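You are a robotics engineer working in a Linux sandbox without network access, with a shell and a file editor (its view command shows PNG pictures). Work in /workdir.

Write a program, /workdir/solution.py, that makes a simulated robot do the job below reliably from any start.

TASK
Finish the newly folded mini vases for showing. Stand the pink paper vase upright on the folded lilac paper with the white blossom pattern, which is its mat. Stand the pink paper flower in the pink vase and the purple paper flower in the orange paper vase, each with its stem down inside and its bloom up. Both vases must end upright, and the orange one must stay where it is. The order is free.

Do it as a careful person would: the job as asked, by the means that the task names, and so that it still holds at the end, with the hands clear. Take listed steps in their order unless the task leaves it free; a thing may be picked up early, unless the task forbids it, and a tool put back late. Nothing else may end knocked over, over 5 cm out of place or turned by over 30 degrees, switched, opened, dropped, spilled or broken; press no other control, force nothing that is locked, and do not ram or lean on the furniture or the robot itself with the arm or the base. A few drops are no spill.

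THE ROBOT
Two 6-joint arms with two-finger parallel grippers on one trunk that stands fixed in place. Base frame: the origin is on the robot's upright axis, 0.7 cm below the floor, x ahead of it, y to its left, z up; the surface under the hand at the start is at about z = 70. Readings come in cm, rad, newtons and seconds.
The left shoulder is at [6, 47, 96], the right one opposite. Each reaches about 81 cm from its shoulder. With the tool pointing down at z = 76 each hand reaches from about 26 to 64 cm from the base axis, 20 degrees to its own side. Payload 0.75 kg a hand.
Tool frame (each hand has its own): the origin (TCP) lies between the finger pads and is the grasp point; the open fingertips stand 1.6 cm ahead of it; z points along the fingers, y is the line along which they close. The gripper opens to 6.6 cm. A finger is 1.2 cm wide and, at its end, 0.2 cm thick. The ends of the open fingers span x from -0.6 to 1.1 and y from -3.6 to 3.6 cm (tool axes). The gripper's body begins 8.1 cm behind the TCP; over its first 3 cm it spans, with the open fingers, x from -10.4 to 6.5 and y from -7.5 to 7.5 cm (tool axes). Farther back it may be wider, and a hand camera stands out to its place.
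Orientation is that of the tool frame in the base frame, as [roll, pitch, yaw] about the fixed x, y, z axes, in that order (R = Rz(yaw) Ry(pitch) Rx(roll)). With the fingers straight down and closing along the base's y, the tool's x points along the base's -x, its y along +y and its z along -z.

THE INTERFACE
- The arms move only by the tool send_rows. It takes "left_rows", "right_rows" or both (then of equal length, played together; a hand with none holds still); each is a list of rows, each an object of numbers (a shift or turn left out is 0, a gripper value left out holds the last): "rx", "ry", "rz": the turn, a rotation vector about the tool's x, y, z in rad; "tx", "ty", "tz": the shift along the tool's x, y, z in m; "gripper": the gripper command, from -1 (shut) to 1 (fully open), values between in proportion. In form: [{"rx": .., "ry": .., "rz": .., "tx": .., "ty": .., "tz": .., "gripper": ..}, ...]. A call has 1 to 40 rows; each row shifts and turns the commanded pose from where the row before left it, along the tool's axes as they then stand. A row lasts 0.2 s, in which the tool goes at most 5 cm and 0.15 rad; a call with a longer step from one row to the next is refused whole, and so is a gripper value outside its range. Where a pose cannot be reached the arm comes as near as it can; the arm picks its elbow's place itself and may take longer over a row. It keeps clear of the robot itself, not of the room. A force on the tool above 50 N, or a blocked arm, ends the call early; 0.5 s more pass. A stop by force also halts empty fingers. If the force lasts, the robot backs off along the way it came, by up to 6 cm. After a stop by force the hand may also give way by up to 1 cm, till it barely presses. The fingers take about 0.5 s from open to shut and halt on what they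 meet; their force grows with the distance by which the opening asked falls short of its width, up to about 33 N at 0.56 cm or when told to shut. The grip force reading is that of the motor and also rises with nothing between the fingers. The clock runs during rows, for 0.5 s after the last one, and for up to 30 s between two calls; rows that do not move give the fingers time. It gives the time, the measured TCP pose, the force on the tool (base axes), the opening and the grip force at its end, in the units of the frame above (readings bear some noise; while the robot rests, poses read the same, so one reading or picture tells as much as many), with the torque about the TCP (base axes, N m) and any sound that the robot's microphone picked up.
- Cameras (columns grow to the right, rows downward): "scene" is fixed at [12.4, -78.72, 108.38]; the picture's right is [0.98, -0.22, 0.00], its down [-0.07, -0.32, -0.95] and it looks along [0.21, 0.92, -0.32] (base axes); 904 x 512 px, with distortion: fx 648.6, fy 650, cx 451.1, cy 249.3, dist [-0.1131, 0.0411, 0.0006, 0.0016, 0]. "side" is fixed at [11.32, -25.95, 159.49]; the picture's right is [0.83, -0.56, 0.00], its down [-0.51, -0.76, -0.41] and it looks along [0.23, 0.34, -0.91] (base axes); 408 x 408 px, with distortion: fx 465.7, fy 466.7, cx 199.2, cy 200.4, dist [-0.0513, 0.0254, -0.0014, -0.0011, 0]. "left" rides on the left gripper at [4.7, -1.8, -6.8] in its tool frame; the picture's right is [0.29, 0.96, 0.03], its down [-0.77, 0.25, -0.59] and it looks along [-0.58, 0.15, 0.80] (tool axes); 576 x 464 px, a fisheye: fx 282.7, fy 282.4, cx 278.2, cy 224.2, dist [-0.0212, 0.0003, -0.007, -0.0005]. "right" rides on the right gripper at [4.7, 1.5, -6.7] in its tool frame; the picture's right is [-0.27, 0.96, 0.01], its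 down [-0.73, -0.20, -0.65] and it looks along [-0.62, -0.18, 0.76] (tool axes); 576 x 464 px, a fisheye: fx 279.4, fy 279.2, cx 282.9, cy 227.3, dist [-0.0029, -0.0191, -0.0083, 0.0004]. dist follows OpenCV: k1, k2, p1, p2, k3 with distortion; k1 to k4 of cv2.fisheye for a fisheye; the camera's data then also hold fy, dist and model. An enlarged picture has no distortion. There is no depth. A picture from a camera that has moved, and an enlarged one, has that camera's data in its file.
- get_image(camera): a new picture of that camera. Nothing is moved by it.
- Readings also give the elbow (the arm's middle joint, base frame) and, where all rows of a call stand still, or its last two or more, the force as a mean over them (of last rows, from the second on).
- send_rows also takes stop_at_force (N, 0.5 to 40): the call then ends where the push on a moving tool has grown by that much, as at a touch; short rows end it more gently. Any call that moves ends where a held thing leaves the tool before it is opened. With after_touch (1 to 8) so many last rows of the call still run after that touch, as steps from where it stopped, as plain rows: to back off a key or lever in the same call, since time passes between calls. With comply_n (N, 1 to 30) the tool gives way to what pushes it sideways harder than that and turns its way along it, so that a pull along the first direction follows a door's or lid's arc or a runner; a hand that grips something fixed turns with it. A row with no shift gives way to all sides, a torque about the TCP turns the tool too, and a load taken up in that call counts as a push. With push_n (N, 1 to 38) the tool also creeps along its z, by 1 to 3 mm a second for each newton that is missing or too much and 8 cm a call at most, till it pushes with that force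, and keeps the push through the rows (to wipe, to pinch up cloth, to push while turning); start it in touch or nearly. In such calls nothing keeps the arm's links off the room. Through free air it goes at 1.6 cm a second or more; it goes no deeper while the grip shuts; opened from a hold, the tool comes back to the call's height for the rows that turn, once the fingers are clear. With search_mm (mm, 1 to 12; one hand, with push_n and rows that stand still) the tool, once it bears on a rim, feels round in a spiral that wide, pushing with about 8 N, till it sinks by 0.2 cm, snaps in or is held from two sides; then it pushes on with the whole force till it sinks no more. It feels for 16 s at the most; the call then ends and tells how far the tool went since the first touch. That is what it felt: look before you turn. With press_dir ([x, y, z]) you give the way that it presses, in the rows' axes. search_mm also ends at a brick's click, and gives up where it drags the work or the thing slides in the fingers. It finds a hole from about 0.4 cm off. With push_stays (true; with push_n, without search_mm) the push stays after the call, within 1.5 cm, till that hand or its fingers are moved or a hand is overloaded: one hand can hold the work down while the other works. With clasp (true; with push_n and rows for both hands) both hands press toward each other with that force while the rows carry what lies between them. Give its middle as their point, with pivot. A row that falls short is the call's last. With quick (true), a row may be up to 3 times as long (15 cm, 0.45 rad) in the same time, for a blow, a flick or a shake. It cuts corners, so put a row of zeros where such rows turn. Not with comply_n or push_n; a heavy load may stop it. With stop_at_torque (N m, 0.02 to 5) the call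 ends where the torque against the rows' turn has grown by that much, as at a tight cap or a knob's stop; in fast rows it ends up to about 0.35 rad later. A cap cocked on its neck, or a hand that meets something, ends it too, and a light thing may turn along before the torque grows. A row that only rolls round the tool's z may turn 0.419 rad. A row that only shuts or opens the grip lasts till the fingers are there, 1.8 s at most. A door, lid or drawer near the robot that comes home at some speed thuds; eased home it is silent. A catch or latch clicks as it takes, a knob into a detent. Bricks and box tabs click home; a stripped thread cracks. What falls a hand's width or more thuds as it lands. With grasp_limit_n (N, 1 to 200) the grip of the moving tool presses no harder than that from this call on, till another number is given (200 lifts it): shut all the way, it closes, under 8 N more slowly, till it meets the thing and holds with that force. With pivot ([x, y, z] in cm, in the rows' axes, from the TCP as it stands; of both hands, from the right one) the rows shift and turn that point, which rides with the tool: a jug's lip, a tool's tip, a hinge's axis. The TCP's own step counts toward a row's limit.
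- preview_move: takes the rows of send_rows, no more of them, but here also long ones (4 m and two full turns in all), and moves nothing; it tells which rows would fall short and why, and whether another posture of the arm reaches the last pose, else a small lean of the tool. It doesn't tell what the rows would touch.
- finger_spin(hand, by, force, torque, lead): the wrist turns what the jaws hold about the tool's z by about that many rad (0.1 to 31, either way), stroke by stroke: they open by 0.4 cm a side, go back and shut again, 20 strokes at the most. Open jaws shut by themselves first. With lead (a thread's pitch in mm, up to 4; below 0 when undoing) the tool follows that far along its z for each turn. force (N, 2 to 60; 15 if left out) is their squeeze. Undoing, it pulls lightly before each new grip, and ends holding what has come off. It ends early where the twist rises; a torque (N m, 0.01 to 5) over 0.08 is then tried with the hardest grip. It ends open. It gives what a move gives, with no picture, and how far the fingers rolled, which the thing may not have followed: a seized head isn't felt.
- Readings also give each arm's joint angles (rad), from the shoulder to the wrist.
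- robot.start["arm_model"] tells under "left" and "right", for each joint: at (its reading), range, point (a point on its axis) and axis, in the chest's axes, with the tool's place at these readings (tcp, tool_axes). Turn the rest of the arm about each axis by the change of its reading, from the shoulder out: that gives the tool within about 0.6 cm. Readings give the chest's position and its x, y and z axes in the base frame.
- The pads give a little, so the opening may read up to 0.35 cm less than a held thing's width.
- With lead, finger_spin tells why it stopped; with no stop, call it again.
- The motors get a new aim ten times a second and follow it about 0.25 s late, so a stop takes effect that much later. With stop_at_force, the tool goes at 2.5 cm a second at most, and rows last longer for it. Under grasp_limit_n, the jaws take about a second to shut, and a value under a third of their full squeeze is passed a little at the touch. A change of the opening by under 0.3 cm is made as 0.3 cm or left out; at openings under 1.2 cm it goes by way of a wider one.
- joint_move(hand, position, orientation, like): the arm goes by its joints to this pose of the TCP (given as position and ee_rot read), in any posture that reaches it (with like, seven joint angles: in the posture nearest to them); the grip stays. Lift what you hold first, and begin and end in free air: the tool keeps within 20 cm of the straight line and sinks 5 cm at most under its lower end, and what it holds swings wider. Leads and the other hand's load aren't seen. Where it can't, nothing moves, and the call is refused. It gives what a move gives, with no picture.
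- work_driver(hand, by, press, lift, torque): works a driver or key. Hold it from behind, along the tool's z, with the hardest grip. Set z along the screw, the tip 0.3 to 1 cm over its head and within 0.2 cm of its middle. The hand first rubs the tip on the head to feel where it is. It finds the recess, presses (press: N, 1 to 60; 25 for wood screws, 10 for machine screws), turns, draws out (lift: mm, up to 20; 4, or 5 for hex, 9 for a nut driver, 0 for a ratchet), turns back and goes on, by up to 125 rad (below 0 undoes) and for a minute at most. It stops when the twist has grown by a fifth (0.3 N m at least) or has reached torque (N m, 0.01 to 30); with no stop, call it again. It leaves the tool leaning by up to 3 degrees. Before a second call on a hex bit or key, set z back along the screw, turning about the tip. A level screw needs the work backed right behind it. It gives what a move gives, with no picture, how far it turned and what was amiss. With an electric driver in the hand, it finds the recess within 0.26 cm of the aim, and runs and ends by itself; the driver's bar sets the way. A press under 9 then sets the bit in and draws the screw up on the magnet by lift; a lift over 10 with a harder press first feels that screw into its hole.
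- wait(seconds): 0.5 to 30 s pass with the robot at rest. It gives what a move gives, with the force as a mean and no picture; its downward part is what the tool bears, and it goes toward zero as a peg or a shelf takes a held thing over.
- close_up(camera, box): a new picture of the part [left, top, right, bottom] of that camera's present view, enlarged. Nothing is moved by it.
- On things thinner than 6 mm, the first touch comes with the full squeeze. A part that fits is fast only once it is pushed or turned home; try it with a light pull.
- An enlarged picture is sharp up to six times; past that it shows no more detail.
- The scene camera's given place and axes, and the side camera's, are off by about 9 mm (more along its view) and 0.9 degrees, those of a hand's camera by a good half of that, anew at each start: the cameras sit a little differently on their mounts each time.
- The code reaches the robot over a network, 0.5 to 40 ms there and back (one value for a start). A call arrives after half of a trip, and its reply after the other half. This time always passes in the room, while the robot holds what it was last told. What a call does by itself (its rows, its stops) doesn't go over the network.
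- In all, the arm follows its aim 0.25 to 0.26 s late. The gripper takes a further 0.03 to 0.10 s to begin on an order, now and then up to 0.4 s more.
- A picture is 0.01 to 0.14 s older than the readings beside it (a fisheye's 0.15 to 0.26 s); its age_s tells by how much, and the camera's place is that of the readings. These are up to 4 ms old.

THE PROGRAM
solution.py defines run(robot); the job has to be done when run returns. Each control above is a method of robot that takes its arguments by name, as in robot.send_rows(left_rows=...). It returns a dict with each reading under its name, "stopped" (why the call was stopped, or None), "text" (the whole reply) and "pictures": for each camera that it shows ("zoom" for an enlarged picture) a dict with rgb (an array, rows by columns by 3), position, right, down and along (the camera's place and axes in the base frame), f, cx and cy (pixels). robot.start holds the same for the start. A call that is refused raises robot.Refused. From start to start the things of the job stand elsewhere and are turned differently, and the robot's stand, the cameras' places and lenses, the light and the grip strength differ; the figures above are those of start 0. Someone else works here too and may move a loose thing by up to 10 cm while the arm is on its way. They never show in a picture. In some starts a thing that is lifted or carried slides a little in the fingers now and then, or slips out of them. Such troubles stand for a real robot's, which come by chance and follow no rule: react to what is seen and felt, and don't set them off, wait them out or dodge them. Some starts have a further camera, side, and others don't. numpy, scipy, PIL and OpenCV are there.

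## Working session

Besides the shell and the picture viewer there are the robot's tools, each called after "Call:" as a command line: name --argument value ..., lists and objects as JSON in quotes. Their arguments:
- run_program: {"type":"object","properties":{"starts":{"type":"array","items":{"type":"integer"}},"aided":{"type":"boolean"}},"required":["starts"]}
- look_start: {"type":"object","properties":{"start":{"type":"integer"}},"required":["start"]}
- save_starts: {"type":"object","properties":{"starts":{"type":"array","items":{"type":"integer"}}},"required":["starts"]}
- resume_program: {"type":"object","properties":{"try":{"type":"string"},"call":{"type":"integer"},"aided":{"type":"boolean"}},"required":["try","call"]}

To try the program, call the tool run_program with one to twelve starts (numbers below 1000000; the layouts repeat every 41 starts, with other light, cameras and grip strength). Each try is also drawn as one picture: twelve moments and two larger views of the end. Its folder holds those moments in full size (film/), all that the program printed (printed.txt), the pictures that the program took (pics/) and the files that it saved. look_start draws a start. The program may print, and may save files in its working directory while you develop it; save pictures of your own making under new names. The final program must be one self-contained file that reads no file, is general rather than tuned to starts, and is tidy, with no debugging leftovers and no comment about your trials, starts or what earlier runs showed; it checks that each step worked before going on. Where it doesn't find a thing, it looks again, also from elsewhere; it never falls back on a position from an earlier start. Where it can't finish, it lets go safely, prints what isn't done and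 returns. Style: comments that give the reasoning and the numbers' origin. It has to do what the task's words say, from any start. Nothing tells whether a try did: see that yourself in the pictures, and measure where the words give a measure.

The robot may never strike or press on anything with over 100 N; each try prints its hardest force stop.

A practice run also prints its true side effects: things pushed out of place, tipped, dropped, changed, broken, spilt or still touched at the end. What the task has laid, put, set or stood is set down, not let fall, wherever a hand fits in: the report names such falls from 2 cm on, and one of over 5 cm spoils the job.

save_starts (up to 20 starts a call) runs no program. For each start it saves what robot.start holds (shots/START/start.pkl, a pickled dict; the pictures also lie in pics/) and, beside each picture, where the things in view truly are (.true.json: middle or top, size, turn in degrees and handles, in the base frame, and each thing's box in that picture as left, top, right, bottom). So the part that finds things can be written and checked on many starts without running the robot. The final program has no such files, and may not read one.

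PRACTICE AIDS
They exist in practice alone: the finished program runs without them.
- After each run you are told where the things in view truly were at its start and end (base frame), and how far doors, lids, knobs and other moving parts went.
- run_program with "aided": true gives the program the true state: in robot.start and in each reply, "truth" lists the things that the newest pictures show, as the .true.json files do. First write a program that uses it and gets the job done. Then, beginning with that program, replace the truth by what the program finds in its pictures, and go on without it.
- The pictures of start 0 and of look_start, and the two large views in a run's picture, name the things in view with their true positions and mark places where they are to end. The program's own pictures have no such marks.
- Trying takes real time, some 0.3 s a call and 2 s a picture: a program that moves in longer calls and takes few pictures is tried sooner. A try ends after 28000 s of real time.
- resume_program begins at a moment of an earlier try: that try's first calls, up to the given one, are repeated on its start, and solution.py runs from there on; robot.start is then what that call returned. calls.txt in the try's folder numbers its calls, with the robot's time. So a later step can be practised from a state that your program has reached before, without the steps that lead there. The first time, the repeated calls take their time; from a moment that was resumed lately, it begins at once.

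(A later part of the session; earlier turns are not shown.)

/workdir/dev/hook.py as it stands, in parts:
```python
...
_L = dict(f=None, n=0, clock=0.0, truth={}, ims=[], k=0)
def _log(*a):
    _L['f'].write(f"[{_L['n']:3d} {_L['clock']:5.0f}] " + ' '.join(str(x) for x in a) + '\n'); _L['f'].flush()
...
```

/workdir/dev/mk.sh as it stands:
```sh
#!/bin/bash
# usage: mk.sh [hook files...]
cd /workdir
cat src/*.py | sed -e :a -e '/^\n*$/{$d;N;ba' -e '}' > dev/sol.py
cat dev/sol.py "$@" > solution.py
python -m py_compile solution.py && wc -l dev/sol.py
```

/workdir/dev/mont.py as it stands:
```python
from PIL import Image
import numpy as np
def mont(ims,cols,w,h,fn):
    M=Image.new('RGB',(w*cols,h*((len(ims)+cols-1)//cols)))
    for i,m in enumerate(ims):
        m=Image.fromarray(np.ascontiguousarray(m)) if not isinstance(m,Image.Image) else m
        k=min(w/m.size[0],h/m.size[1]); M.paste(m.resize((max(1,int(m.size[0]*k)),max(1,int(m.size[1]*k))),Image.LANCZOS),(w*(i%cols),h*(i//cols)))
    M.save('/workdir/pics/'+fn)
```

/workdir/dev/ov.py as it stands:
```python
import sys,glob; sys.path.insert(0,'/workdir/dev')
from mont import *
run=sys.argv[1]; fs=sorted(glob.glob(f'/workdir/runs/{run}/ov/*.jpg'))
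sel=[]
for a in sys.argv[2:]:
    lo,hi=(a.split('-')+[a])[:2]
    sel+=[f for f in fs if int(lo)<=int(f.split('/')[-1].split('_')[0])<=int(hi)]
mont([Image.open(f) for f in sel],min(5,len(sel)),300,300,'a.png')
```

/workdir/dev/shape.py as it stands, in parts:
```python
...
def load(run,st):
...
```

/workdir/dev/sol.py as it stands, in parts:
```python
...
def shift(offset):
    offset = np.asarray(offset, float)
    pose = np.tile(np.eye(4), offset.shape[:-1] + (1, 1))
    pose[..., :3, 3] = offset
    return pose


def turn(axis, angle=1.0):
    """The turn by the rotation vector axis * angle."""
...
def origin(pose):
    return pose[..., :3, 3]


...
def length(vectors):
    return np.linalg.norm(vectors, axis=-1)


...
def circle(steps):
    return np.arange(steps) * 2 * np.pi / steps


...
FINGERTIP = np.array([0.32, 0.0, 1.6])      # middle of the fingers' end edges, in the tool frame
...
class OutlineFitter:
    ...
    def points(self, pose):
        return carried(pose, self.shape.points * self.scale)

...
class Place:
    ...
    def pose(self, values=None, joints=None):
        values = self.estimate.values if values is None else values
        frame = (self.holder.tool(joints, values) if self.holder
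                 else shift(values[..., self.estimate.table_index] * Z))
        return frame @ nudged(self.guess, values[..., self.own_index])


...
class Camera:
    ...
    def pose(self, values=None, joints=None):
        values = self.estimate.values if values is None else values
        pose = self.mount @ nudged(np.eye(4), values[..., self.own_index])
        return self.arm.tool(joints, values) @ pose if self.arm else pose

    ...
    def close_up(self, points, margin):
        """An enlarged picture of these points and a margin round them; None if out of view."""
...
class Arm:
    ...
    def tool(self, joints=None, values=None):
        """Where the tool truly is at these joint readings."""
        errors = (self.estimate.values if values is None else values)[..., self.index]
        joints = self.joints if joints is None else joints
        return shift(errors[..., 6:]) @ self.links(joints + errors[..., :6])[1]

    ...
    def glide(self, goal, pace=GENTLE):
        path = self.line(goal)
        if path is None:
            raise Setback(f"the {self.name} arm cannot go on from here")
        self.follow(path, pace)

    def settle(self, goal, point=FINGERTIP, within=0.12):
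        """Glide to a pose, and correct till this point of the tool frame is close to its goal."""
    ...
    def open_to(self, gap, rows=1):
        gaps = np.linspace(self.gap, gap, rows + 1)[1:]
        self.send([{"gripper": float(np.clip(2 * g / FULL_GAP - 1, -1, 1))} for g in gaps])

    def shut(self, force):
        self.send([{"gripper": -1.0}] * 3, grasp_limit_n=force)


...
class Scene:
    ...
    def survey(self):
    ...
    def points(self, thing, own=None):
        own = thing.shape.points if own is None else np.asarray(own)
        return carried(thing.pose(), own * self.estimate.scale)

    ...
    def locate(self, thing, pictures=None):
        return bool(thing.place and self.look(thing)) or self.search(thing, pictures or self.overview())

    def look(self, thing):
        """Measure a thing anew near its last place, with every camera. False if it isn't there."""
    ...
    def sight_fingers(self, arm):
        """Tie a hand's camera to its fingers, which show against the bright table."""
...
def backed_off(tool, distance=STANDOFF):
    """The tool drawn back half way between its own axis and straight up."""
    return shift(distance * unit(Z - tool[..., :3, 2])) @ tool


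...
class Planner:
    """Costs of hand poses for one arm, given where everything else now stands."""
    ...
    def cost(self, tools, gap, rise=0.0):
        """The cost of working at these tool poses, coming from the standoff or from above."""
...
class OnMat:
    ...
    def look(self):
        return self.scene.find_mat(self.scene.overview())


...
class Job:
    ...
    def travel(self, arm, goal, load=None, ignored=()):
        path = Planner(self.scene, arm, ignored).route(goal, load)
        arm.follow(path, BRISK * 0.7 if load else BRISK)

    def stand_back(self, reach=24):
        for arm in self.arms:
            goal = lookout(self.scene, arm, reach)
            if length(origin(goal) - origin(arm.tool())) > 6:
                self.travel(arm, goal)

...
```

```bash
cd /workdir && tail -n +9 runs/008_start1/log.txt | cut -c1-250
```

```text
[ 23     8]   table 72.44 scale 0.982 clutter 2098
[ 23     8] MOVE the pink vase right OnMat cost 0.5 z [0.0, 0.5, -0.87] x [-0.0, -0.87, -0.5] 0.2s
[ 25    24]   travel right [35.1, -17.9, 83.4] off [0.03, -0.09, 0.11] q [0.59, 0.57, 1.61, 0.5, 1.28, -2.38]
[ 26    24]   fingers #26:0.78/0.78 [np.float64(0.4)]
[ 30    24]   note pink vase True [#27:0.86/0.96 #28:0.91/0.99 #29:0.22/0.91 #30:0.71/0.98] err scene:0.7 right:0.6 side:1.0 of 3 at [32.9, -17.2, 74.9] tilt 0 TRUE off [0.2, -0.4, 0.3] tilt 0
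[ 34    32]   settle 4 calls; off [0.09, -0.02, -0.06] F [-10.2, -6.7, 3.0]
[ 38    32]   note pink vase True [#35:0.60/0.93 #36:0.88/0.98 #37:0.22/0.96 #38:0.77/0.96] err scene:1.5 right:0.9 side:1.5 of 3 at [32.9, -17.1, 74.9] tilt 0 TRUE off [0.2, -0.3, 0.3] tilt 0
[ 39    35]   settle 1 calls; off [-0.04, 0.02, -0.02] F [3.4, 1.4, 5.2]
[ 40    37]   shut gap 3.64 force 3.5
[ 45    39]   note pink vase held True [#42:0.64/0.90 #43:0.43/0.48 #44:0.14/0.82 #45:0.59/0.77] err scene:0.0 of 2 at [32.9, -16.4, 77.4] tilt 2 TRUE off [0.3, 0.4, -0.0] tilt 0 tip [-0.75, 0.1, 2.7] z [0.03, 0.5, -0.86] gap 3.64
[ 46    47]   travel right [54.6, -3.8, 80.5] off [-0.11, -0.25, -0.55] q [0.72, 0.91, 1.1, 0.02, 0.6, 0.02]
[ 50    47]   note pink vase held True [#47:0.47/0.74 #48:0.57/0.64 #49:0.56/0.85 #50:0.24/0.36] err scene:2.1 left:3.5 of 3 at [54.7, -3.8, 78.7] tilt 2 TRUE off [0.2, -0.4, 0.4] tilt 2 tip [0.1, 0.21, 2.37] z [0.06, 0.51, -0.86] gap 3.64
[ 54    47]   mat True ([55.3, -4.3, 72.5], np.float64(14.8), ('TRUE off', [-0.2, -0.2, 0.4]))
[ 60    58]   settle 6 calls; off [-0.04, -0.17, -0.28] F [17.8, 17.0, -8.0]
[ 64    58]   note pink vase held True [#61:0.43/0.67 #62:0.68/0.71 #63:0.43/0.76 #64:0.19/0.28] err scene:4.1 right:1.4 left:6.2 of 3 at [55.9, -3.6, 75.9] tilt 3 TRUE off [0.8, 0.5, 0.1] tilt 4 tip [-0.27, -0.77, 2.55] z [-0.01, 0.5, -0.87] gap 3.6
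[ 68    58]   mat True ([55.4, -3.9, 72.4], np.float64(15.5), ('TRUE off', [-0.1, 0.2, 0.3]))
[ 74    70]   settle 6 calls; off [-0.02, 0.14, 0.16] F [9.8, 6.6, -8.1]
[ 77    77]   travel left [20.9, 28.2, 104.0] off [-0.38, 0.21, -0.05] q [0.91, -0.5, 2.12, 0.11, 1.35, -0.02]
[ 78    82]   travel right [13.4, -24.2, 104.0] off [-0.23, -0.19, 0.39] q [1.36, -0.5, 2.11, -0.05, 1.38, 0.75]
[ 78    82] SURVEY
[ 86    82]   note orange vase True [#83:0.98/0.98 #84:0.99/0.99 #85:0.88/0.92 #86:0.96/0.99] err scene:1.0 right:1.0 left:1.4 side:0.8 of 4 at [51.9, 11.1, 74.9] tilt 0 TRUE off [0.2, -0.1, 0.3] tilt 0
[ 90    82]   note pink vase True [#87:0.94/0.94 #88:0.94/0.94 #89:0.89/0.91 #90:0.89/0.93] err scene:1.5 right:1.3 left:1.7 side:0.8 of 4 at [54.8, -4.2, 75.0] tilt 3 TRUE off [0.2, -0.1, 0.2] tilt 2
[ 94    82]   note purple flower True [#91:0.87/0.89 #92:- #93:0.85/0.86 #94:0.90/0.92] err scene:0.5 left:1.1 side:0.5 of 3 at [32.8, 14.2, 72.8] tilt 0 TRUE off [0.0, -0.1, 0.3] tilt 0
[ 98    82]   note pink flower True [#95:0.81/0.81 #96:0.86/0.86 #97:0.59/0.73 #98:0.85/0.85] err scene:0.8 right:1.0 left:1.2 side:1.6 of 4 at [38.5, -29.9, 72.8] tilt 0 TRUE off [0.0, -0.1, 0.3] tilt 0
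[ 98    82]   mat True ([55.2, -4.2, 72.4], np.float64(15.5), ('TRUE off', [-0.3, -0.1, 0.3]))
[ 98    82]   table 72.25 scale 0.985 clutter 1759
[ 98    82] MOVE the pink flower right InVase cost 0.2 z [-0.47, 0.0, -0.88] x [-0.88, 0.0, 0.47] 0.0s
[100    92]   travel right [39.2, -26.9, 80.8] off [0.03, 0.17, 0.15] q [0.68, 0.59, 1.66, -0.25, 1.26, -0.58]
[101    92]   fingers #101:0.99/0.99 [np.float64(1.1)]
[105    92]   note pink flower True [#102:0.81/0.81 #103:0.84/0.90 #104:0.63/0.77 #105:0.15/0.85] err scene:1.1 right:1.2 left:0.7 of 3 at [38.6, -29.8, 72.8] tilt 0 TRUE off [0.1, -0.0, 0.3] tilt 0
[107    98]   settle 2 calls; off [0.08, -0.03, -0.04] F [1.1, 1.7, 3.3]
[111    98]   note pink flower True [#108:0.79/0.81 #109:0.83/0.88 #110:0.57/0.71 #111:0.18/0.98] err scene:1.0 right:0.8 left:0.5 of 3 at [38.6, -29.8, 72.8] tilt 0 TRUE off [0.1, -0.0, 0.3] tilt 0
[117   107]   settle 6 calls; off [0.05, -0.17, -0.09] F [11.9, 8.8, -8.4]
[118   110]   shut gap 1.48 force 6.7
[123   111]   note pink flower held True [#120:0.54/0.76 #121:0.63/0.85 #122:0.53/0.75 #123:0.18/0.89] err scene:1.3 right:1.8 left:5.0 of 3 at [39.1, -29.6, 75.5] tilt 0 TRUE off [0.0, -0.0, 0.2] tilt 0 tip [0.01, 0.28, 0.49] z [-0.46, -0.03, -0.89]
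[124   118]   travel right [54.3, -5.3, 88.2] off [-0.07, -0.18, -0.26] q [0.5, 0.72, 1.46, 1.63, 0.59, -2.0]
[128   118]   note pink flower held True [#125:0.18/0.90 #126:0.39/0.80 #127:0.60/0.80 #128:0.72/0.83] err right:1.2 left:2.1 side:2.8 of 3 at [55.1, -4.7, 86.8] tilt 90 TRUE off [-0.0, -0.2, 0.0] tilt 90 tip [0.04, 0.26, 0.43] z [-0.48, -0.02, -0.88
[131   118]   note pink vase True [#129:0.94/0.94 #130:0.90/0.92 #131:0.83/0.83] err scene:1.0 left:1.7 side:0.4 of 3 at [54.7, -4.3, 75.0] tilt 3 TRUE off [0.1, -0.2, 0.2] tilt 2
[132   122]   settle 1 calls; off [0.08, -0.0, -0.09] F [-12.8, -6.5, 6.3]
[136   122]   note pink flower held True [#133:0.18/0.97 #134:0.43/0.81 #135:0.74/0.87 #136:0.71/0.81] err right:1.5 left:1.6 side:2.5 of 3 at [55.1, -4.4, 84.4] tilt 90 TRUE off [0.1, -0.3, 0.1] tilt 90 tip [0.04, 0.25, 0.44] z [-0.48, -0.01, -0.88]
[140   122]   note pink vase True [#137:0.94/0.94 #138:0.71/1.00 #139:0.92/0.94 #140:0.74/0.74] err scene:1.2 right:1.8 left:1.4 side:0.6 of 4 at [54.8, -4.3, 75.1] tilt 3 TRUE off [0.2, -0.2, 0.3] tilt 2
[146   132]   settle 6 calls; off [0.05, -0.09, -0.18] F [15.7, 8.8, -9.1]
[150   132]   note pink flower held True [#147:0.12/0.66 #148:0.37/0.64 #149:0.64/0.76 #150:0.65/0.77] err right:1.2 left:1.4 side:1.6 of 3 at [55.1, -4.4, 81.1] tilt 89 TRUE off [0.1, -0.2, 0.3] tilt 89 tip [0.01, 0.26, 0.5] z [-0.47, -0.02, -0.88] 
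[154   132]   note pink vase True [#151:0.65/0.90 #152:0.94/0.96 #153:0.82/0.84 #154:0.66/0.67] err scene:1.0 right:1.7 left:1.5 side:0.7 of 4 at [54.8, -4.2, 75.1] tilt 3 TRUE off [0.2, -0.1, 0.3] tilt 2
[158   140]   settle 4 calls; off [0.08, -0.0, 0.0] F [14.7, 9.5, -11.4]
[161   146]   travel left [26.0, 33.7, 104.0] off [-0.16, 0.03, -0.1] q [0.49, -0.5, 2.11, 0.18, 1.36, -0.45]
[162   151]   travel right [21.4, -28.6, 104.0] off [-0.23, -0.23, 0.52] q [0.87, -0.55, 2.14, 0.06, 1.34, -0.0]
[162   151] SURVEY
[170   151]   note orange vase True [#167:0.98/0.98 #168:0.55/0.99 #169:0.93/0.98 #170:0.96/0.98] err scene:1.0 right:0.7 left:1.8 side:0.6 of 4 at [51.8, 11.1, 75.0] tilt 0 TRUE off [0.1, -0.1, 0.4] tilt 0
[174   151]   note pink vase True [#171:0.85/0.85 #172:0.87/0.87 #173:0.67/0.69 #174:0.72/0.76] err scene:1.2 right:1.2 left:1.1 side:0.9 of 4 at [54.6, -4.1, 75.1] tilt 2 TRUE off [0.0, -0.1, 0.4] tilt 2
[178   151]   note purple flower True [#175:0.87/0.89 #176:0.21/0.85 #177:0.80/0.82 #178:0.90/0.91] err scene:0.3 left:1.1 side:0.6 of 3 at [32.7, 14.1, 72.9] tilt 0 TRUE off [-0.1, -0.2, 0.4] tilt 0
[182   151]   note pink flower planted True [#179:1.00/1.00 #180:0.83/0.97 #181:0.63/0.63 #182:0.27/0.29] err scene:1.1 right:1.3 left:2.2 of 3 at [54.5, -3.4, 77.2] tilt 68 TRUE off [-0.0, -0.1, 0.4] tilt 68
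[182   151]   mat True ([54.9, -4.2, 72.6], np.float64(15.5), ('TRUE off', [-0.6, -0.1, 0.6]))
[182   151]   table 72.35 scale 0.982 clutter 1982
[182   151] MOVE the purple flower left InVase cost 0.8 z [-0.47, 0.0, -0.88] x [-0.88, 0.0, 0.47] 0.1s
[184   160]   travel left [31.7, 11.2, 80.9] off [0.32, 0.08, -0.05] q [1.04, 0.74, 1.36, -0.22, 1.4, -0.67]
[185   160]   fingers #185:0.93/0.93 [np.float64(0.7)]
[189   160]   note purple flower True [#186:0.86/0.89 #187:0.21/0.84 #188:0.74/0.82 #189:0.84/0.91] err scene:0.6 left:1.8 side:0.9 of 3 at [32.5, 14.2, 72.8] tilt 0 TRUE off [-0.3, -0.1, 0.3] tilt 0
[193   169]   settle 4 calls; off [-0.05, -0.1, 0.01] F [-2.3, 3.8, -7.3]
[197   169]   note purple flower True [#194:0.67/0.84 #195:- #196:0.78/0.82 #197:0.70/0.88] err scene:0.3 left:1.3 side:1.9 of 3 at [32.5, 14.2, 72.8] tilt 0 TRUE off [-0.3, -0.1, 0.3] tilt 0
[202   177]   settle 5 calls; off [0.02, -0.01, -0.04] F [9.5, -17.1, -9.6]
[203   179]   shut gap 1.48 force 5.7
[208   181]   note purple flower held True [#205:0.35/0.92 #206:- #207:0.46/0.59 #208:0.54/0.85] err side:0.0 of 2 at [31.2, 14.1, 72.3] tilt 0 TRUE off [-1.1, -0.4, -3.1] tilt 1 tip [-0.38, 0.94, 3.88] z [-0.48, -0.04, -0.88] gap 1.4
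[210   192]   travel left [49.4, 15.5, 88.1] off [-0.08, -0.02, -0.04] q [0.43, 0.44, 2.01, 2.24, 0.52, -2.43]
[214   192]   note purple flower held True [#211:0.70/0.92 #212:- #213:0.30/0.38 #214:0.54/0.60] err scene:0.0 of 1 at [49.7, 14.5, 86.7] tilt 90 TRUE off [-0.3, 0.2, 0.2] tilt 89 tip [0.25, 0.16, 0.36] z [-0.49, -0.07, -0.87] gap 1.4
[218   192]   note orange vase True [#215:0.98/0.98 #216:0.55/0.99 #217:0.91/1.00 #218:0.96/0.99] err scene:1.1 right:0.5 left:1.1 side:0.6 of 4 at [51.4, 11.2, 74.9] tilt 0 TRUE off [-0.3, 0.0, 0.3] tilt 0
[221   200]   settle 3 calls; off [0.01, -0.06, 0.01] F [-9.4, 6.1, 7.1]
[225   200]   note purple flower held True [#222:0.60/0.89 #223:0.76/0.87 #224:0.43/0.57 #225:0.62/0.71] err scene:0.6 right:0.6 of 3 at [51.2, 11.0, 84.0] tilt 89 TRUE off [-0.3, 0.0, 0.2] tilt 89 tip [0.23, 0.32, 0.43] z [-0.48, -0.09, -0.88] gap 1
[229   200]   note orange vase True [#226:0.98/0.98 #227:0.54/0.98 #228:0.86/0.90 #229:0.64/0.79] err scene:1.1 right:0.5 left:1.4 side:0.3 of 4 at [51.4, 11.2, 74.9] tilt 0 TRUE off [-0.3, 0.0, 0.3] tilt 0
[231   205]   settle 2 calls; off [0.01, 0.05, -0.08] F [6.6, -3.2, 4.0]
[235   205]   note purple flower held True [#232:0.56/0.73 #233:0.52/0.72 #234:0.38/0.52 #235:0.64/0.76] err scene:1.3 right:0.7 of 3 at [51.4, 11.5, 80.7] tilt 90 TRUE off [-0.2, 0.3, 0.2] tilt 90 tip [0.31, 0.09, 0.29] z [-0.47, -0.09, -0.88] gap 1
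[239   205]   note orange vase True [#236:0.89/0.89 #237:0.45/0.82 #238:0.78/0.85 #239:0.66/0.80] err scene:1.1 right:0.5 left:2.0 side:0.9 of 4 at [51.5, 11.2, 74.9] tilt 0 TRUE off [-0.2, 0.0, 0.3] tilt 0
[241   211]   settle 2 calls; off [-0.04, -0.11, 0.03] F [-10.2, 3.5, 8.2]
[244   222]   travel left [23.7, 30.7, 104.0] off [-0.27, 0.18, 0.37] q [0.7, -0.53, 2.13, 0.12, 1.35, -0.08]
[244   222] SURVEY
[252   222]   note orange vase True [#249:0.84/0.85 #250:0.39/0.71 #251:0.76/0.81 #252:0.79/0.79] err scene:0.8 right:1.0 left:1.3 side:0.4 of 4 at [51.5, 11.3, 74.9] tilt 0 TRUE off [-0.2, -0.0, 0.3] tilt 0
[256   222]   note pink vase True [#253:0.87/0.87 #254:0.88/0.88 #255:0.67/0.71 #256:0.76/0.80] err scene:1.3 right:1.3 left:1.6 side:0.7 of 4 at [54.4, -3.9, 75.0] tilt 2 TRUE off [-0.2, 0.1, 0.3] tilt 2
[260   222]   note purple flower planted True [#257:0.87/0.87 #258:0.81/0.81 #259:0.85/0.89 #260:0.81/0.81] err scene:2.4 right:1.8 of 4 at [52.3, 11.4, 76.9] tilt 74 TRUE off [-0.1, 0.4, 0.3] tilt 76
[264   222]   note pink flower planted True [#261:1.00/1.00 #262:0.87/0.98 #263:0.27/0.27 #264:0.38/0.38] err scene:1.2 right:1.6 of 2 at [54.4, -3.2, 77.1] tilt 69 TRUE off [-0.1, 0.1, 0.3] tilt 68
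[264   222]   mat True ([54.9, -3.9, 72.5], np.float64(15.5), ('TRUE off', [-0.6, 0.2, 0.5]))
[264   222]   table 72.27 scale 0.983 clutter 2224
[264   222] END real 337 cpu 39
```

View /workdir/runs/008_start1/film.png

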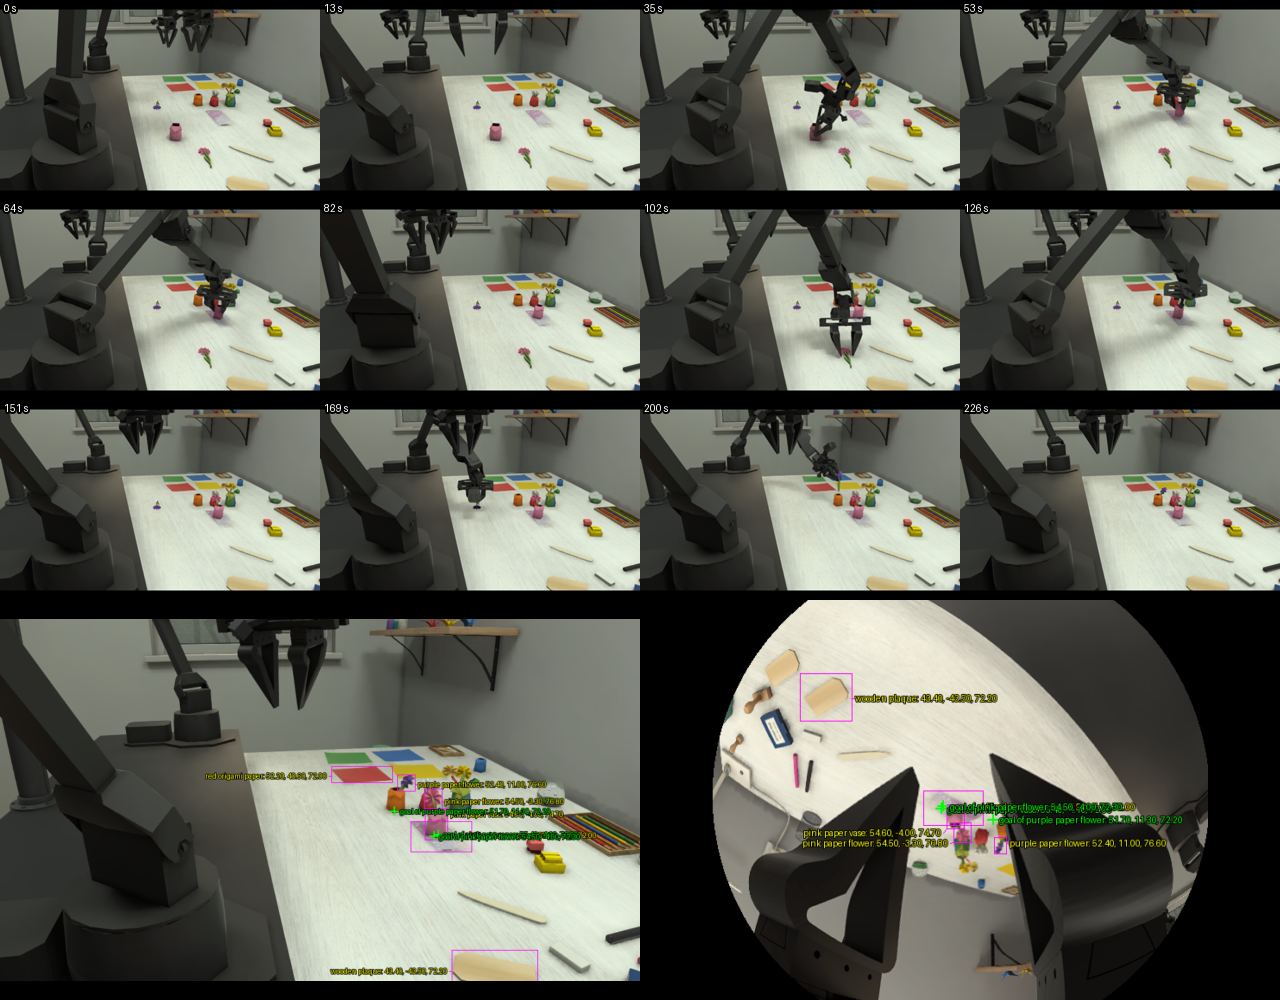

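```bash
cd /workdir && python dev/ov.py 008_start1 42-45 47-50 61-62 108-109 120-122 205-208 211 213 222-225; cat runs/008_start1/printed.txt | tail -5; sed -n 196,204p runs/008_start1/calls.txt | cut -c1-200
```

```text
196 168.8 s close_up
197 168.9 s close_up
198 171.8 s send_rows
199 173.1 s send_rows
200 174.4 s send_rows
201 175.8 s send_rows
202 177.1 s send_rows
203 179.2 s send_rows
204 180.9 s send_rows
```

View /workdir/pics/a.png

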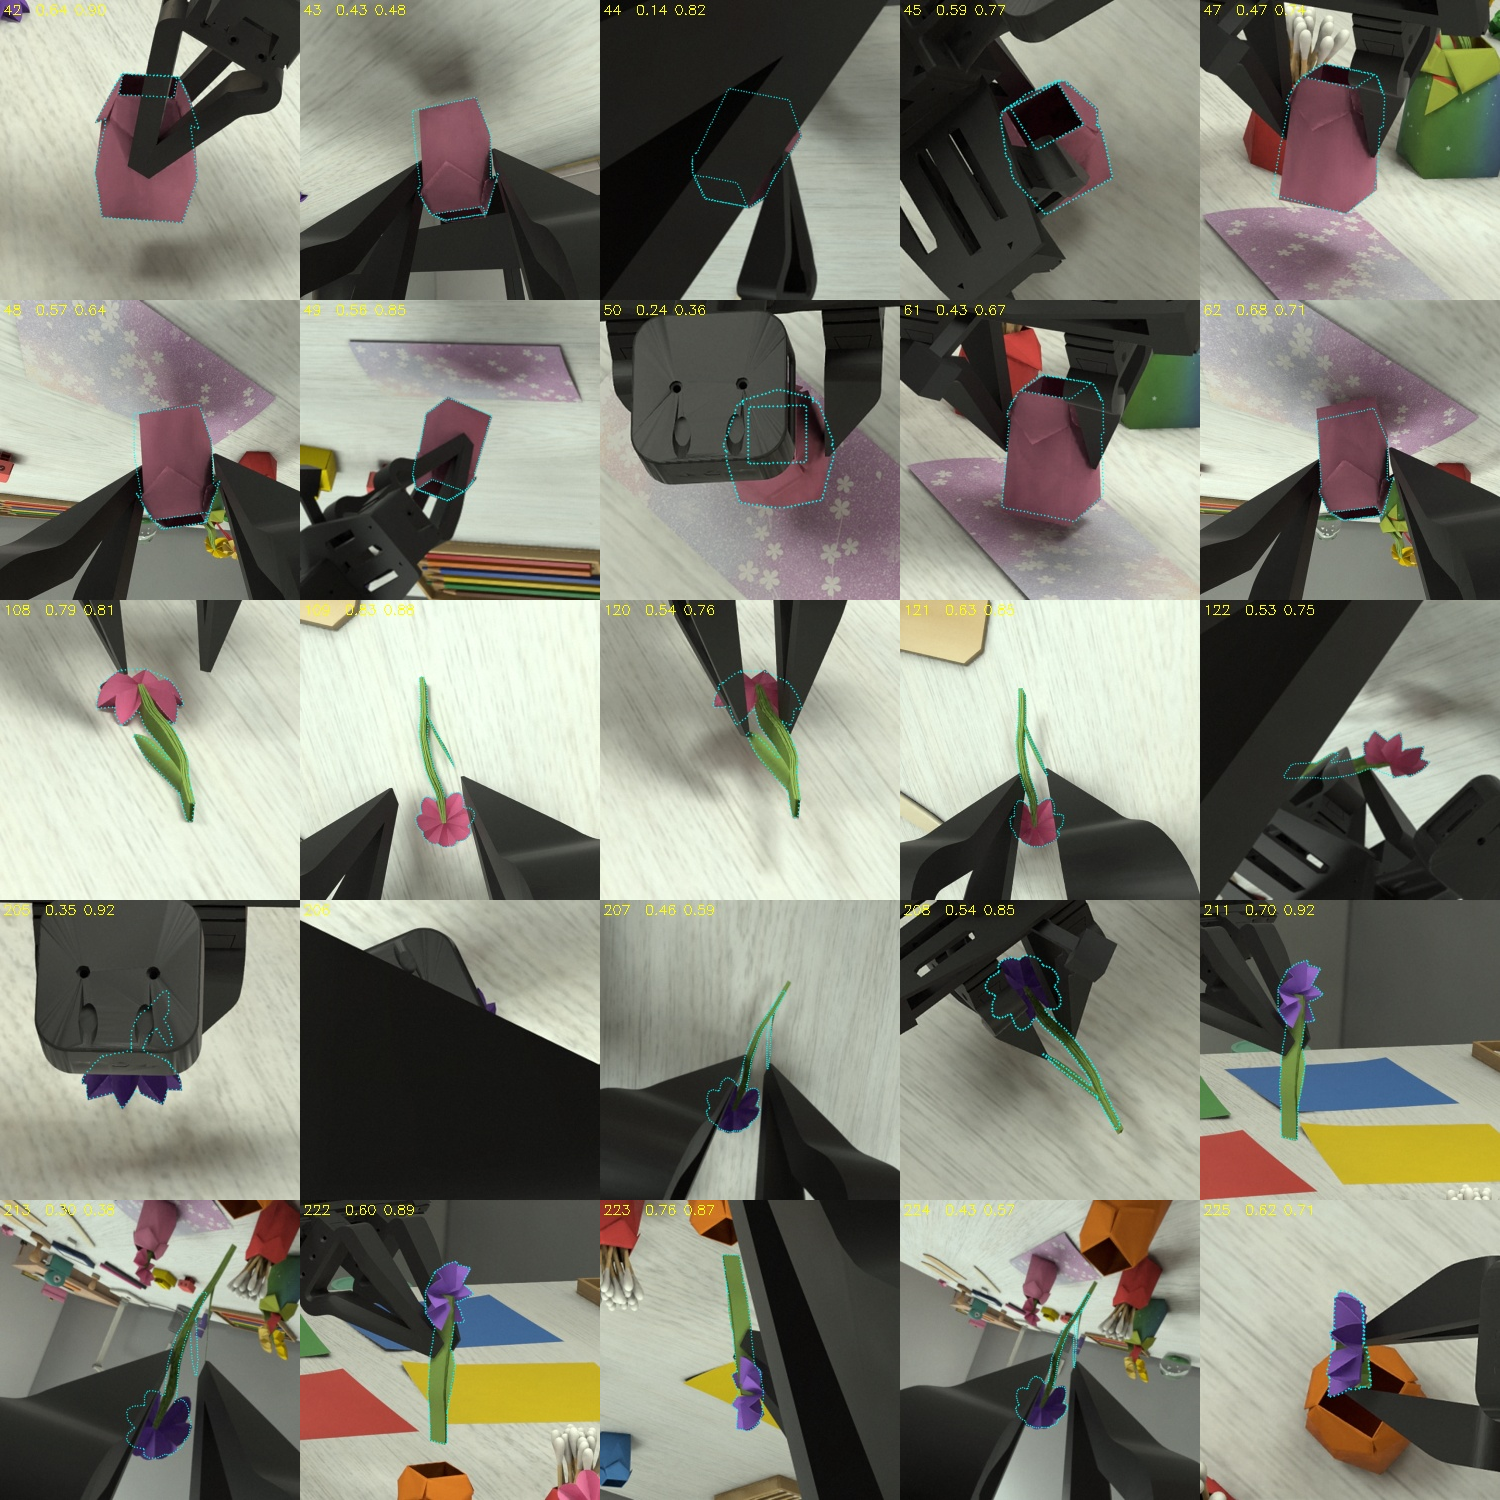

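```bash
cd /workdir && cat > dev/exp1.py <<'E'

def _work(self):
    self.stand_back(); self.scene.survey(); sc=self.scene; s=self.estimate.scale
    ov,pv,uf,pf=sc.things; L,R=self.arms
    down = turn(Y, np.pi) @ shift(-FINGERTIP)
    def go(arm,t,g,gap):
        sy=turn(Z,circle(4 if isinstance(t,Vase) else 2))
        c=Planner(sc,arm,[t]).cost(t.pose()@shift(g)@sy@down,gap); S=sy[c.argmin()]
        arm.open_to(gap); self.travel(arm,backed_off(t.pose()@shift(g)@S@down)); sc.sight_fingers(arm); sc.look(t)
        return S@down
    def pic(arm,t):
        cam=next(c for c in sc.cameras if c.arm is arm); p=cam.close_up(sc.points(t),1.0); cv2.imwrite(f"e{_L['n']}.jpg",p.data['rgb'][...,::-1])
    D=go(R,pv,(0,0,4*s),6.6)
    for z in (4.6,3.6,2.7,1.5,.6):
        R.settle(pv.pose()@shift((0,0,z*s))@D)
        for f in ((1,2,3) if z==2.7 else (1,)):
            _log('VASE z',z,'f',f); R.shut(f); pic(R,pv); R.open_to(6.6)
    R.glide(backed_off(R.tool()))
    D=go(R,pf,(-4*s,0,.25),3.4)
    for x,y in ((-4.3,0),(-3.3,-.1),(-2.3,0),(-1.3,.1),(-.4,.2),(.3,.2),(.7,0),(1.0,0),(3.1,0)):
        R.open_to(3.4 if x<2 else 5.5)
        R.glide(pf.pose()@shift((x*s,y,2))@D); R.settle(pf.pose()@shift((x*s,y,.3))@D)
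        _log('FLOWER x',x); R.shut(2); pic(R,pf); R.open_to(3.4 if x<2 else 5.5); R.glide(backed_off(R.tool(),2)); sc.look(pf)
    R.glide(backed_off(R.tool())); self.stand_back()
    D=go(L,uf,(-.4*s,0.2,.25),3.4)
    L.settle(uf.pose()@shift((-.4*s,0.2,.3))@D)
    for f in (1,2,3,4,5,6):
        _log('PURPLE f',f); L.shut(f); pic(L,uf); L.open_to(3.4)
    L.glide(backed_off(L.tool()))
Job.work=_work
E
dev/mk.sh dev/hook.py dev/exp1.py
```

```text
1342 dev/sol.py
```

Call:
run_program --starts '[1]' --aided true

```text
start 1: the program ran to its end; ended at 252 s after 224 calls; force stops 0; side effects: purple flower broken; pink vase lies mostly off the cloth; picture: runs/009_start1/film.png
truly, at the start (base frame, cm): pink paper vase middle [32.7, -16.8, 74.6], turned -111.0 degrees; lilac blossom paper middle [55.5, -4.1, 72.1], its own corners [[59.3, 3.0, 72.0], [58.6, -11.5, 72.0], [58.6, -11.5, 72.0], [59.3, 3.0, 72.0]], 51% lying open; purple paper flower middle [32.8, 14.3, 72.5], turned -105.0 degrees; orange paper vase top [51.7, 11.2, 72.2], turned 7.0 degrees; pink paper flower middle [38.5, -29.8, 72.5], turned 81.0 degrees; pink paper vase top [32.7, -16.8, 72.2], turned -111.0 degrees; orange paper vase middle [51.7, 11.2, 74.6], turned 7.0 degrees; cotton swab middle [58.5, 8.0, 76.3], turned -22.0 degrees; cotton swab middle [58.0, 9.2, 75.9], turned -138.0 degrees; cotton swab middle [58.2, 8.3, 75.9], turned -47.0 degrees; cotton swab middle [58.2, 9.0, 75.9], turned -20.0 degrees; cotton swab middle [58.4, 8.4, 75.9], turned -91.0 degrees; cotton swab middle [58.8, 8.7, 75.9], turned -104.0 degrees; cotton swab middle [58.9, 8.0, 75.8], turned -130.0 degrees; cotton swab middle [59.0, 8.5, 75.8], turned -59.0 degrees; cotton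 swab middle [59.1, 8.7, 75.5], turned -90.0 degrees
truly, at the end (base frame, cm): pink paper vase middle [32.8, -16.7, 74.6], turned -111.0 degrees; lilac blossom paper middle [55.5, -4.1, 72.1], its own corners [[59.3, 3.0, 72.0], [58.6, -11.5, 72.0], [58.6, -11.5, 72.0], [59.3, 3.0, 72.0]], 51% lying open; purple paper flower middle [33.0, 14.3, 72.5], turned -107.0 degrees; orange paper vase top [51.7, 11.2, 72.2], turned 7.0 degrees; pink paper flower middle [28.9, -29.8, 72.5], turned 83.0 degrees; pink paper vase top [32.8, -16.7, 72.2], turned -111.0 degrees; orange paper vase middle [51.7, 11.2, 74.6], turned 7.0 degrees; cotton swab middle [58.0, 9.2, 75.9], turned -138.0 degrees; cotton swab middle [58.2, 8.3, 75.9], turned -47.0 degrees; cotton swab middle [58.4, 8.4, 75.9], turned -91.0 degrees; cotton swab middle [58.5, 8.0, 76.3], turned -22.0 degrees; cotton swab middle [58.8, 8.7, 75.9], turned -104.0 degrees; cotton swab middle [58.9, 8.0, 75.8], turned -130.0 degrees; cotton swab middle [59.1, 8.7, 75.5], turned -90.0 degrees; red paper vase middle [58.9, 8.6, 74.2], turned -81.0 degrees; cotton swab middle [59.2, 8.4, 75.6], turned -65.0 degrees
truly, parts that move: ink pad lid turns from 0 (shut) to 120 (open) degrees: -0 at the start, -0 to -0 on the way, -0 at the end
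```

```bash
cd /workdir && grep -E "VASE|FLOWER|PURPLE|shut|PRINT|STOP|TEXT|Error" runs/009_start1/log.txt | cut -c1-200 | paste - - ; python - <<'E'
import sys,glob; sys.path.insert(0,'/workdir/dev')
from mont import *
fs=sorted(glob.glob('/workdir/runs/009_start1/e*.jpg'),key=lambda f:int(f.split('/e')[-1][:-4]))
mont([Image.open(f) for f in fs],6,260,210,'a.png')
E
```

```text
[ 32    33] VASE z 4.6 f 1	[ 33    37]   shut gap 3.1 force 2.0
[ 40    45] VASE z 3.6 f 1	[ 41    48]   shut gap 3.92 force 0.8
[ 46    53] VASE z 2.7 f 1	[ 47    56]   shut gap 3.89 force 2.0
[ 49    57] VASE z 2.7 f 2	[ 50    60]   shut gap 3.89 force 2.2
[ 52    60] VASE z 2.7 f 3	[ 53    64]   shut gap 3.92 force 1.5
[ 57    68] VASE z 1.5 f 1	[ 58    70]   shut gap 3.92 force 0.0
[ 62    74] VASE z 0.6 f 1	[ 63    77]   shut gap 3.96 force 1.8
[ 79    96] FLOWER x -4.3	[ 80    99]   shut gap 0.0 force 6.7
[ 94   112] FLOWER x -3.3	[ 95   115]   shut gap 0.0 force 0.1
[107   124] FLOWER x -2.3	[108   127]   shut gap 0.0 force 0.1
[122   140] FLOWER x -1.3	[123   143]   shut gap 0.0 force 0.1
[136   154] FLOWER x -0.4	[137   156]   shut gap 0.0 force 0.0
[149   166] FLOWER x 0.3	[150   169]   shut gap 0.04 force 0.0
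[162   178] FLOWER x 0.7	[163   181]   shut gap 0.07 force 0.0
[174   189] FLOWER x 1.0	[175   192]   shut gap 0.0 force 0.1
[186   201] FLOWER x 3.1	[187   205]   shut gap 0.0 force 0.2
[205   229] PURPLE f 1	[206   231]   shut gap 1.58 force 2.2
[208   232] PURPLE f 2	[209   235]   shut gap 1.48 force 2.1
[211   236] PURPLE f 3	[212   238]   shut gap 1.4 force 3.5
[214   239] PURPLE f 4	[215   242]   shut gap 1.37 force 5.6
[217   243] PURPLE f 5	[218   245]   shut gap 1.37 force 6.7
[220   246] PURPLE f 6	[221   249]   shut gap 1.37 force 6.8
```

View /workdir/pics/a.png

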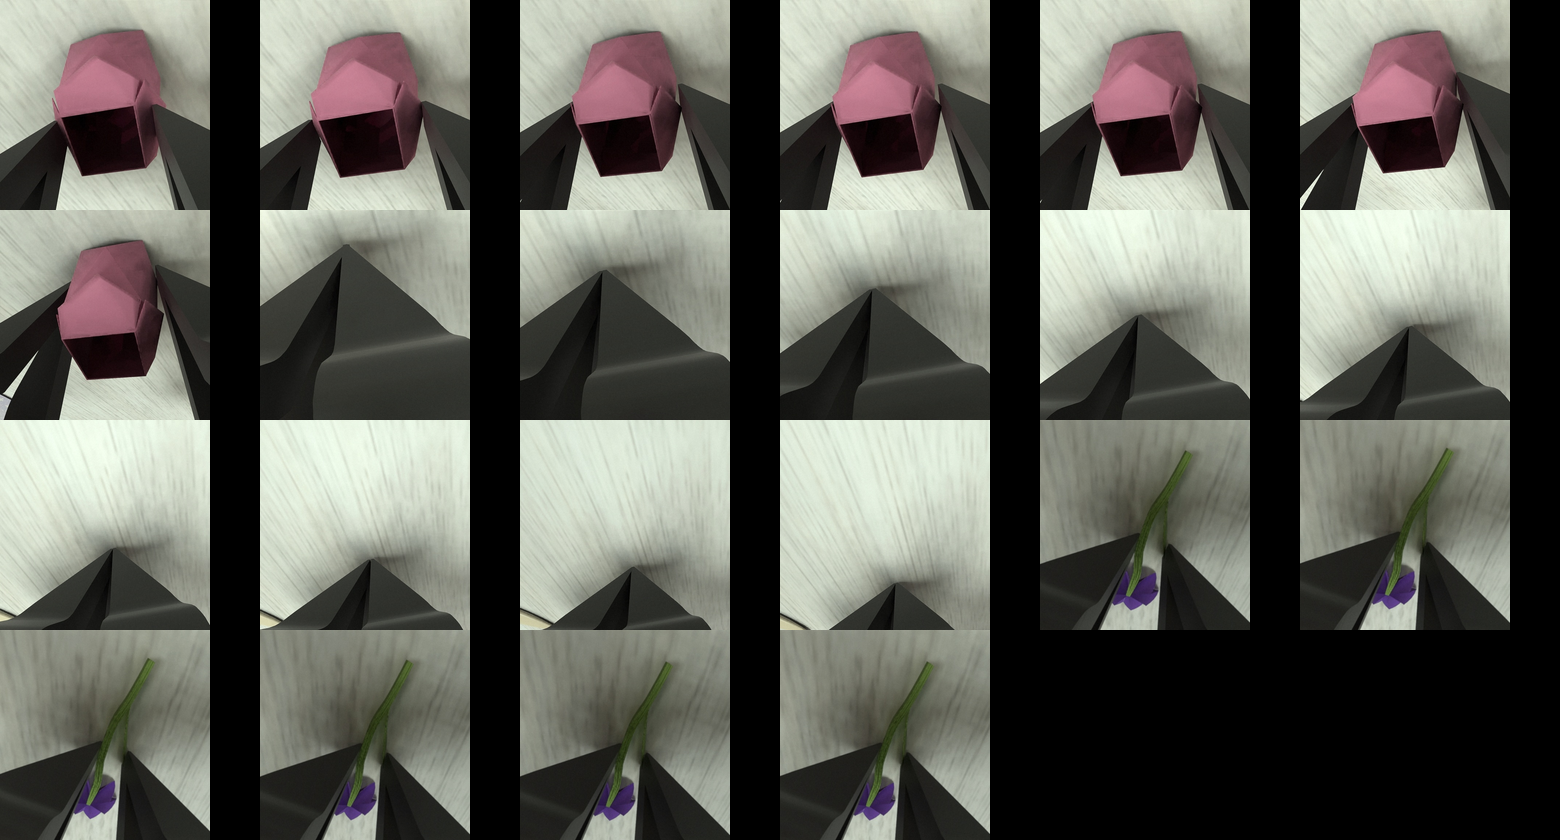

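```bash
cd /workdir && python - <<'E'
import pickle
keys={tuple(pickle.load(open(f'shots/{s}/start.pkl','rb'))['left_position']):s for s in (1,6,14,16,28,9)}
open('dev/exp1.py','w').write(f'''
_KEYS={keys}
'''+'''
def _work(self):
    st=_KEYS[tuple(self.arms[0].robot.start['left_position'])]
    self.stand_back(); self.scene.survey(); sc=self.scene; s=self.estimate.scale
    ov,pv,uf,pf=sc.things; L,R=self.arms
    down = turn(Y, np.pi) @ shift(-FINGERTIP)
    def go(arm,t,g,gap):
        for _ in range(2):
            sy=turn(Z,circle(4 if isinstance(t,Vase) else 2))
            c=Planner(sc,arm,[t]).cost(t.pose()@shift(g)@sy@down,gap); S=sy[c.argmin()]
            arm.open_to(gap); self.travel(arm,backed_off(t.pose()@shift(g)@S@down)); sc.sight_fingers(arm); b=t.pose(); sc.locate(t)
            if length(origin(b)-origin(t.pose()))<1: break
        return S@down
    def pic(arm,t):
        cam=next(c for c in sc.cameras if c.arm is arm); p=cam.close_up(sc.points(t),1.0); cv2.imwrite(f"e{_L['n']}.jpg",p.data['rgb'][...,::-1])
    def test(arm,t,lst):
        D=go(arm,t,(lst[0][0]*s,0,.25),3.4)
        for x,y,f in lst:
            g=3.4 if x<2 else 5.5
            arm.open_to(g)
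            arm.glide(t.pose()@shift((x*s,y,2))@D); arm.settle(t.pose()@shift((x*s,y,.3))@D)
            _log('FLOWER',t.colour,'x',x,'f',f); arm.shut(f); pic(arm,t); arm.open_to(g); arm.glide(backed_off(arm.tool(),2))
            if len(set(l[0] for l in lst))>1: sc.locate(t)
        arm.glide(backed_off(arm.tool())); self.stand_back()
    def vase(arm,t,f):
        D=go(arm,t,(0,0,2.7*s),6.6); arm.settle(t.pose()@shift((0,0,2.7*s))@D)
        for _ in range(2):
            _log('VASE',t.colour,'f',f); arm.shut(f); arm.open_to(6.6)
        arm.glide(backed_off(arm.tool())); self.stand_back()
    plan={1:([(x,y,1) for x,y in ((-4.3,0),(-3.3,-.1),(-2.3,0),(-1.3,.1),(-.4,.2),(.3,.2),(.7,0),(1.0,0),(3.1,0))],[(-.4,.2,3)]*4),
          6:([(-.4,.2,2)]*4,[(-.4,.2,4)]*4),
          14:([(-.4,.2,3)]*4,[(.75,-.2,1.5)]*3),
          16:([(-.4,.2,4)]*4,[(-.4,.2,2)]*4),
          28:([(-.4,.2,5)]*4,[(-.4,.2,3)]*4)}[st]
    test(R,pf,plan[0]); test(L,uf,plan[1])
    if st in (6,14,28): vase(R,pv,{6:5,14:7,28:10}[st])
Job.work=_work
''')
E
dev/mk.sh dev/hook.py dev/exp1.py
```

```text
1342 dev/sol.py
```

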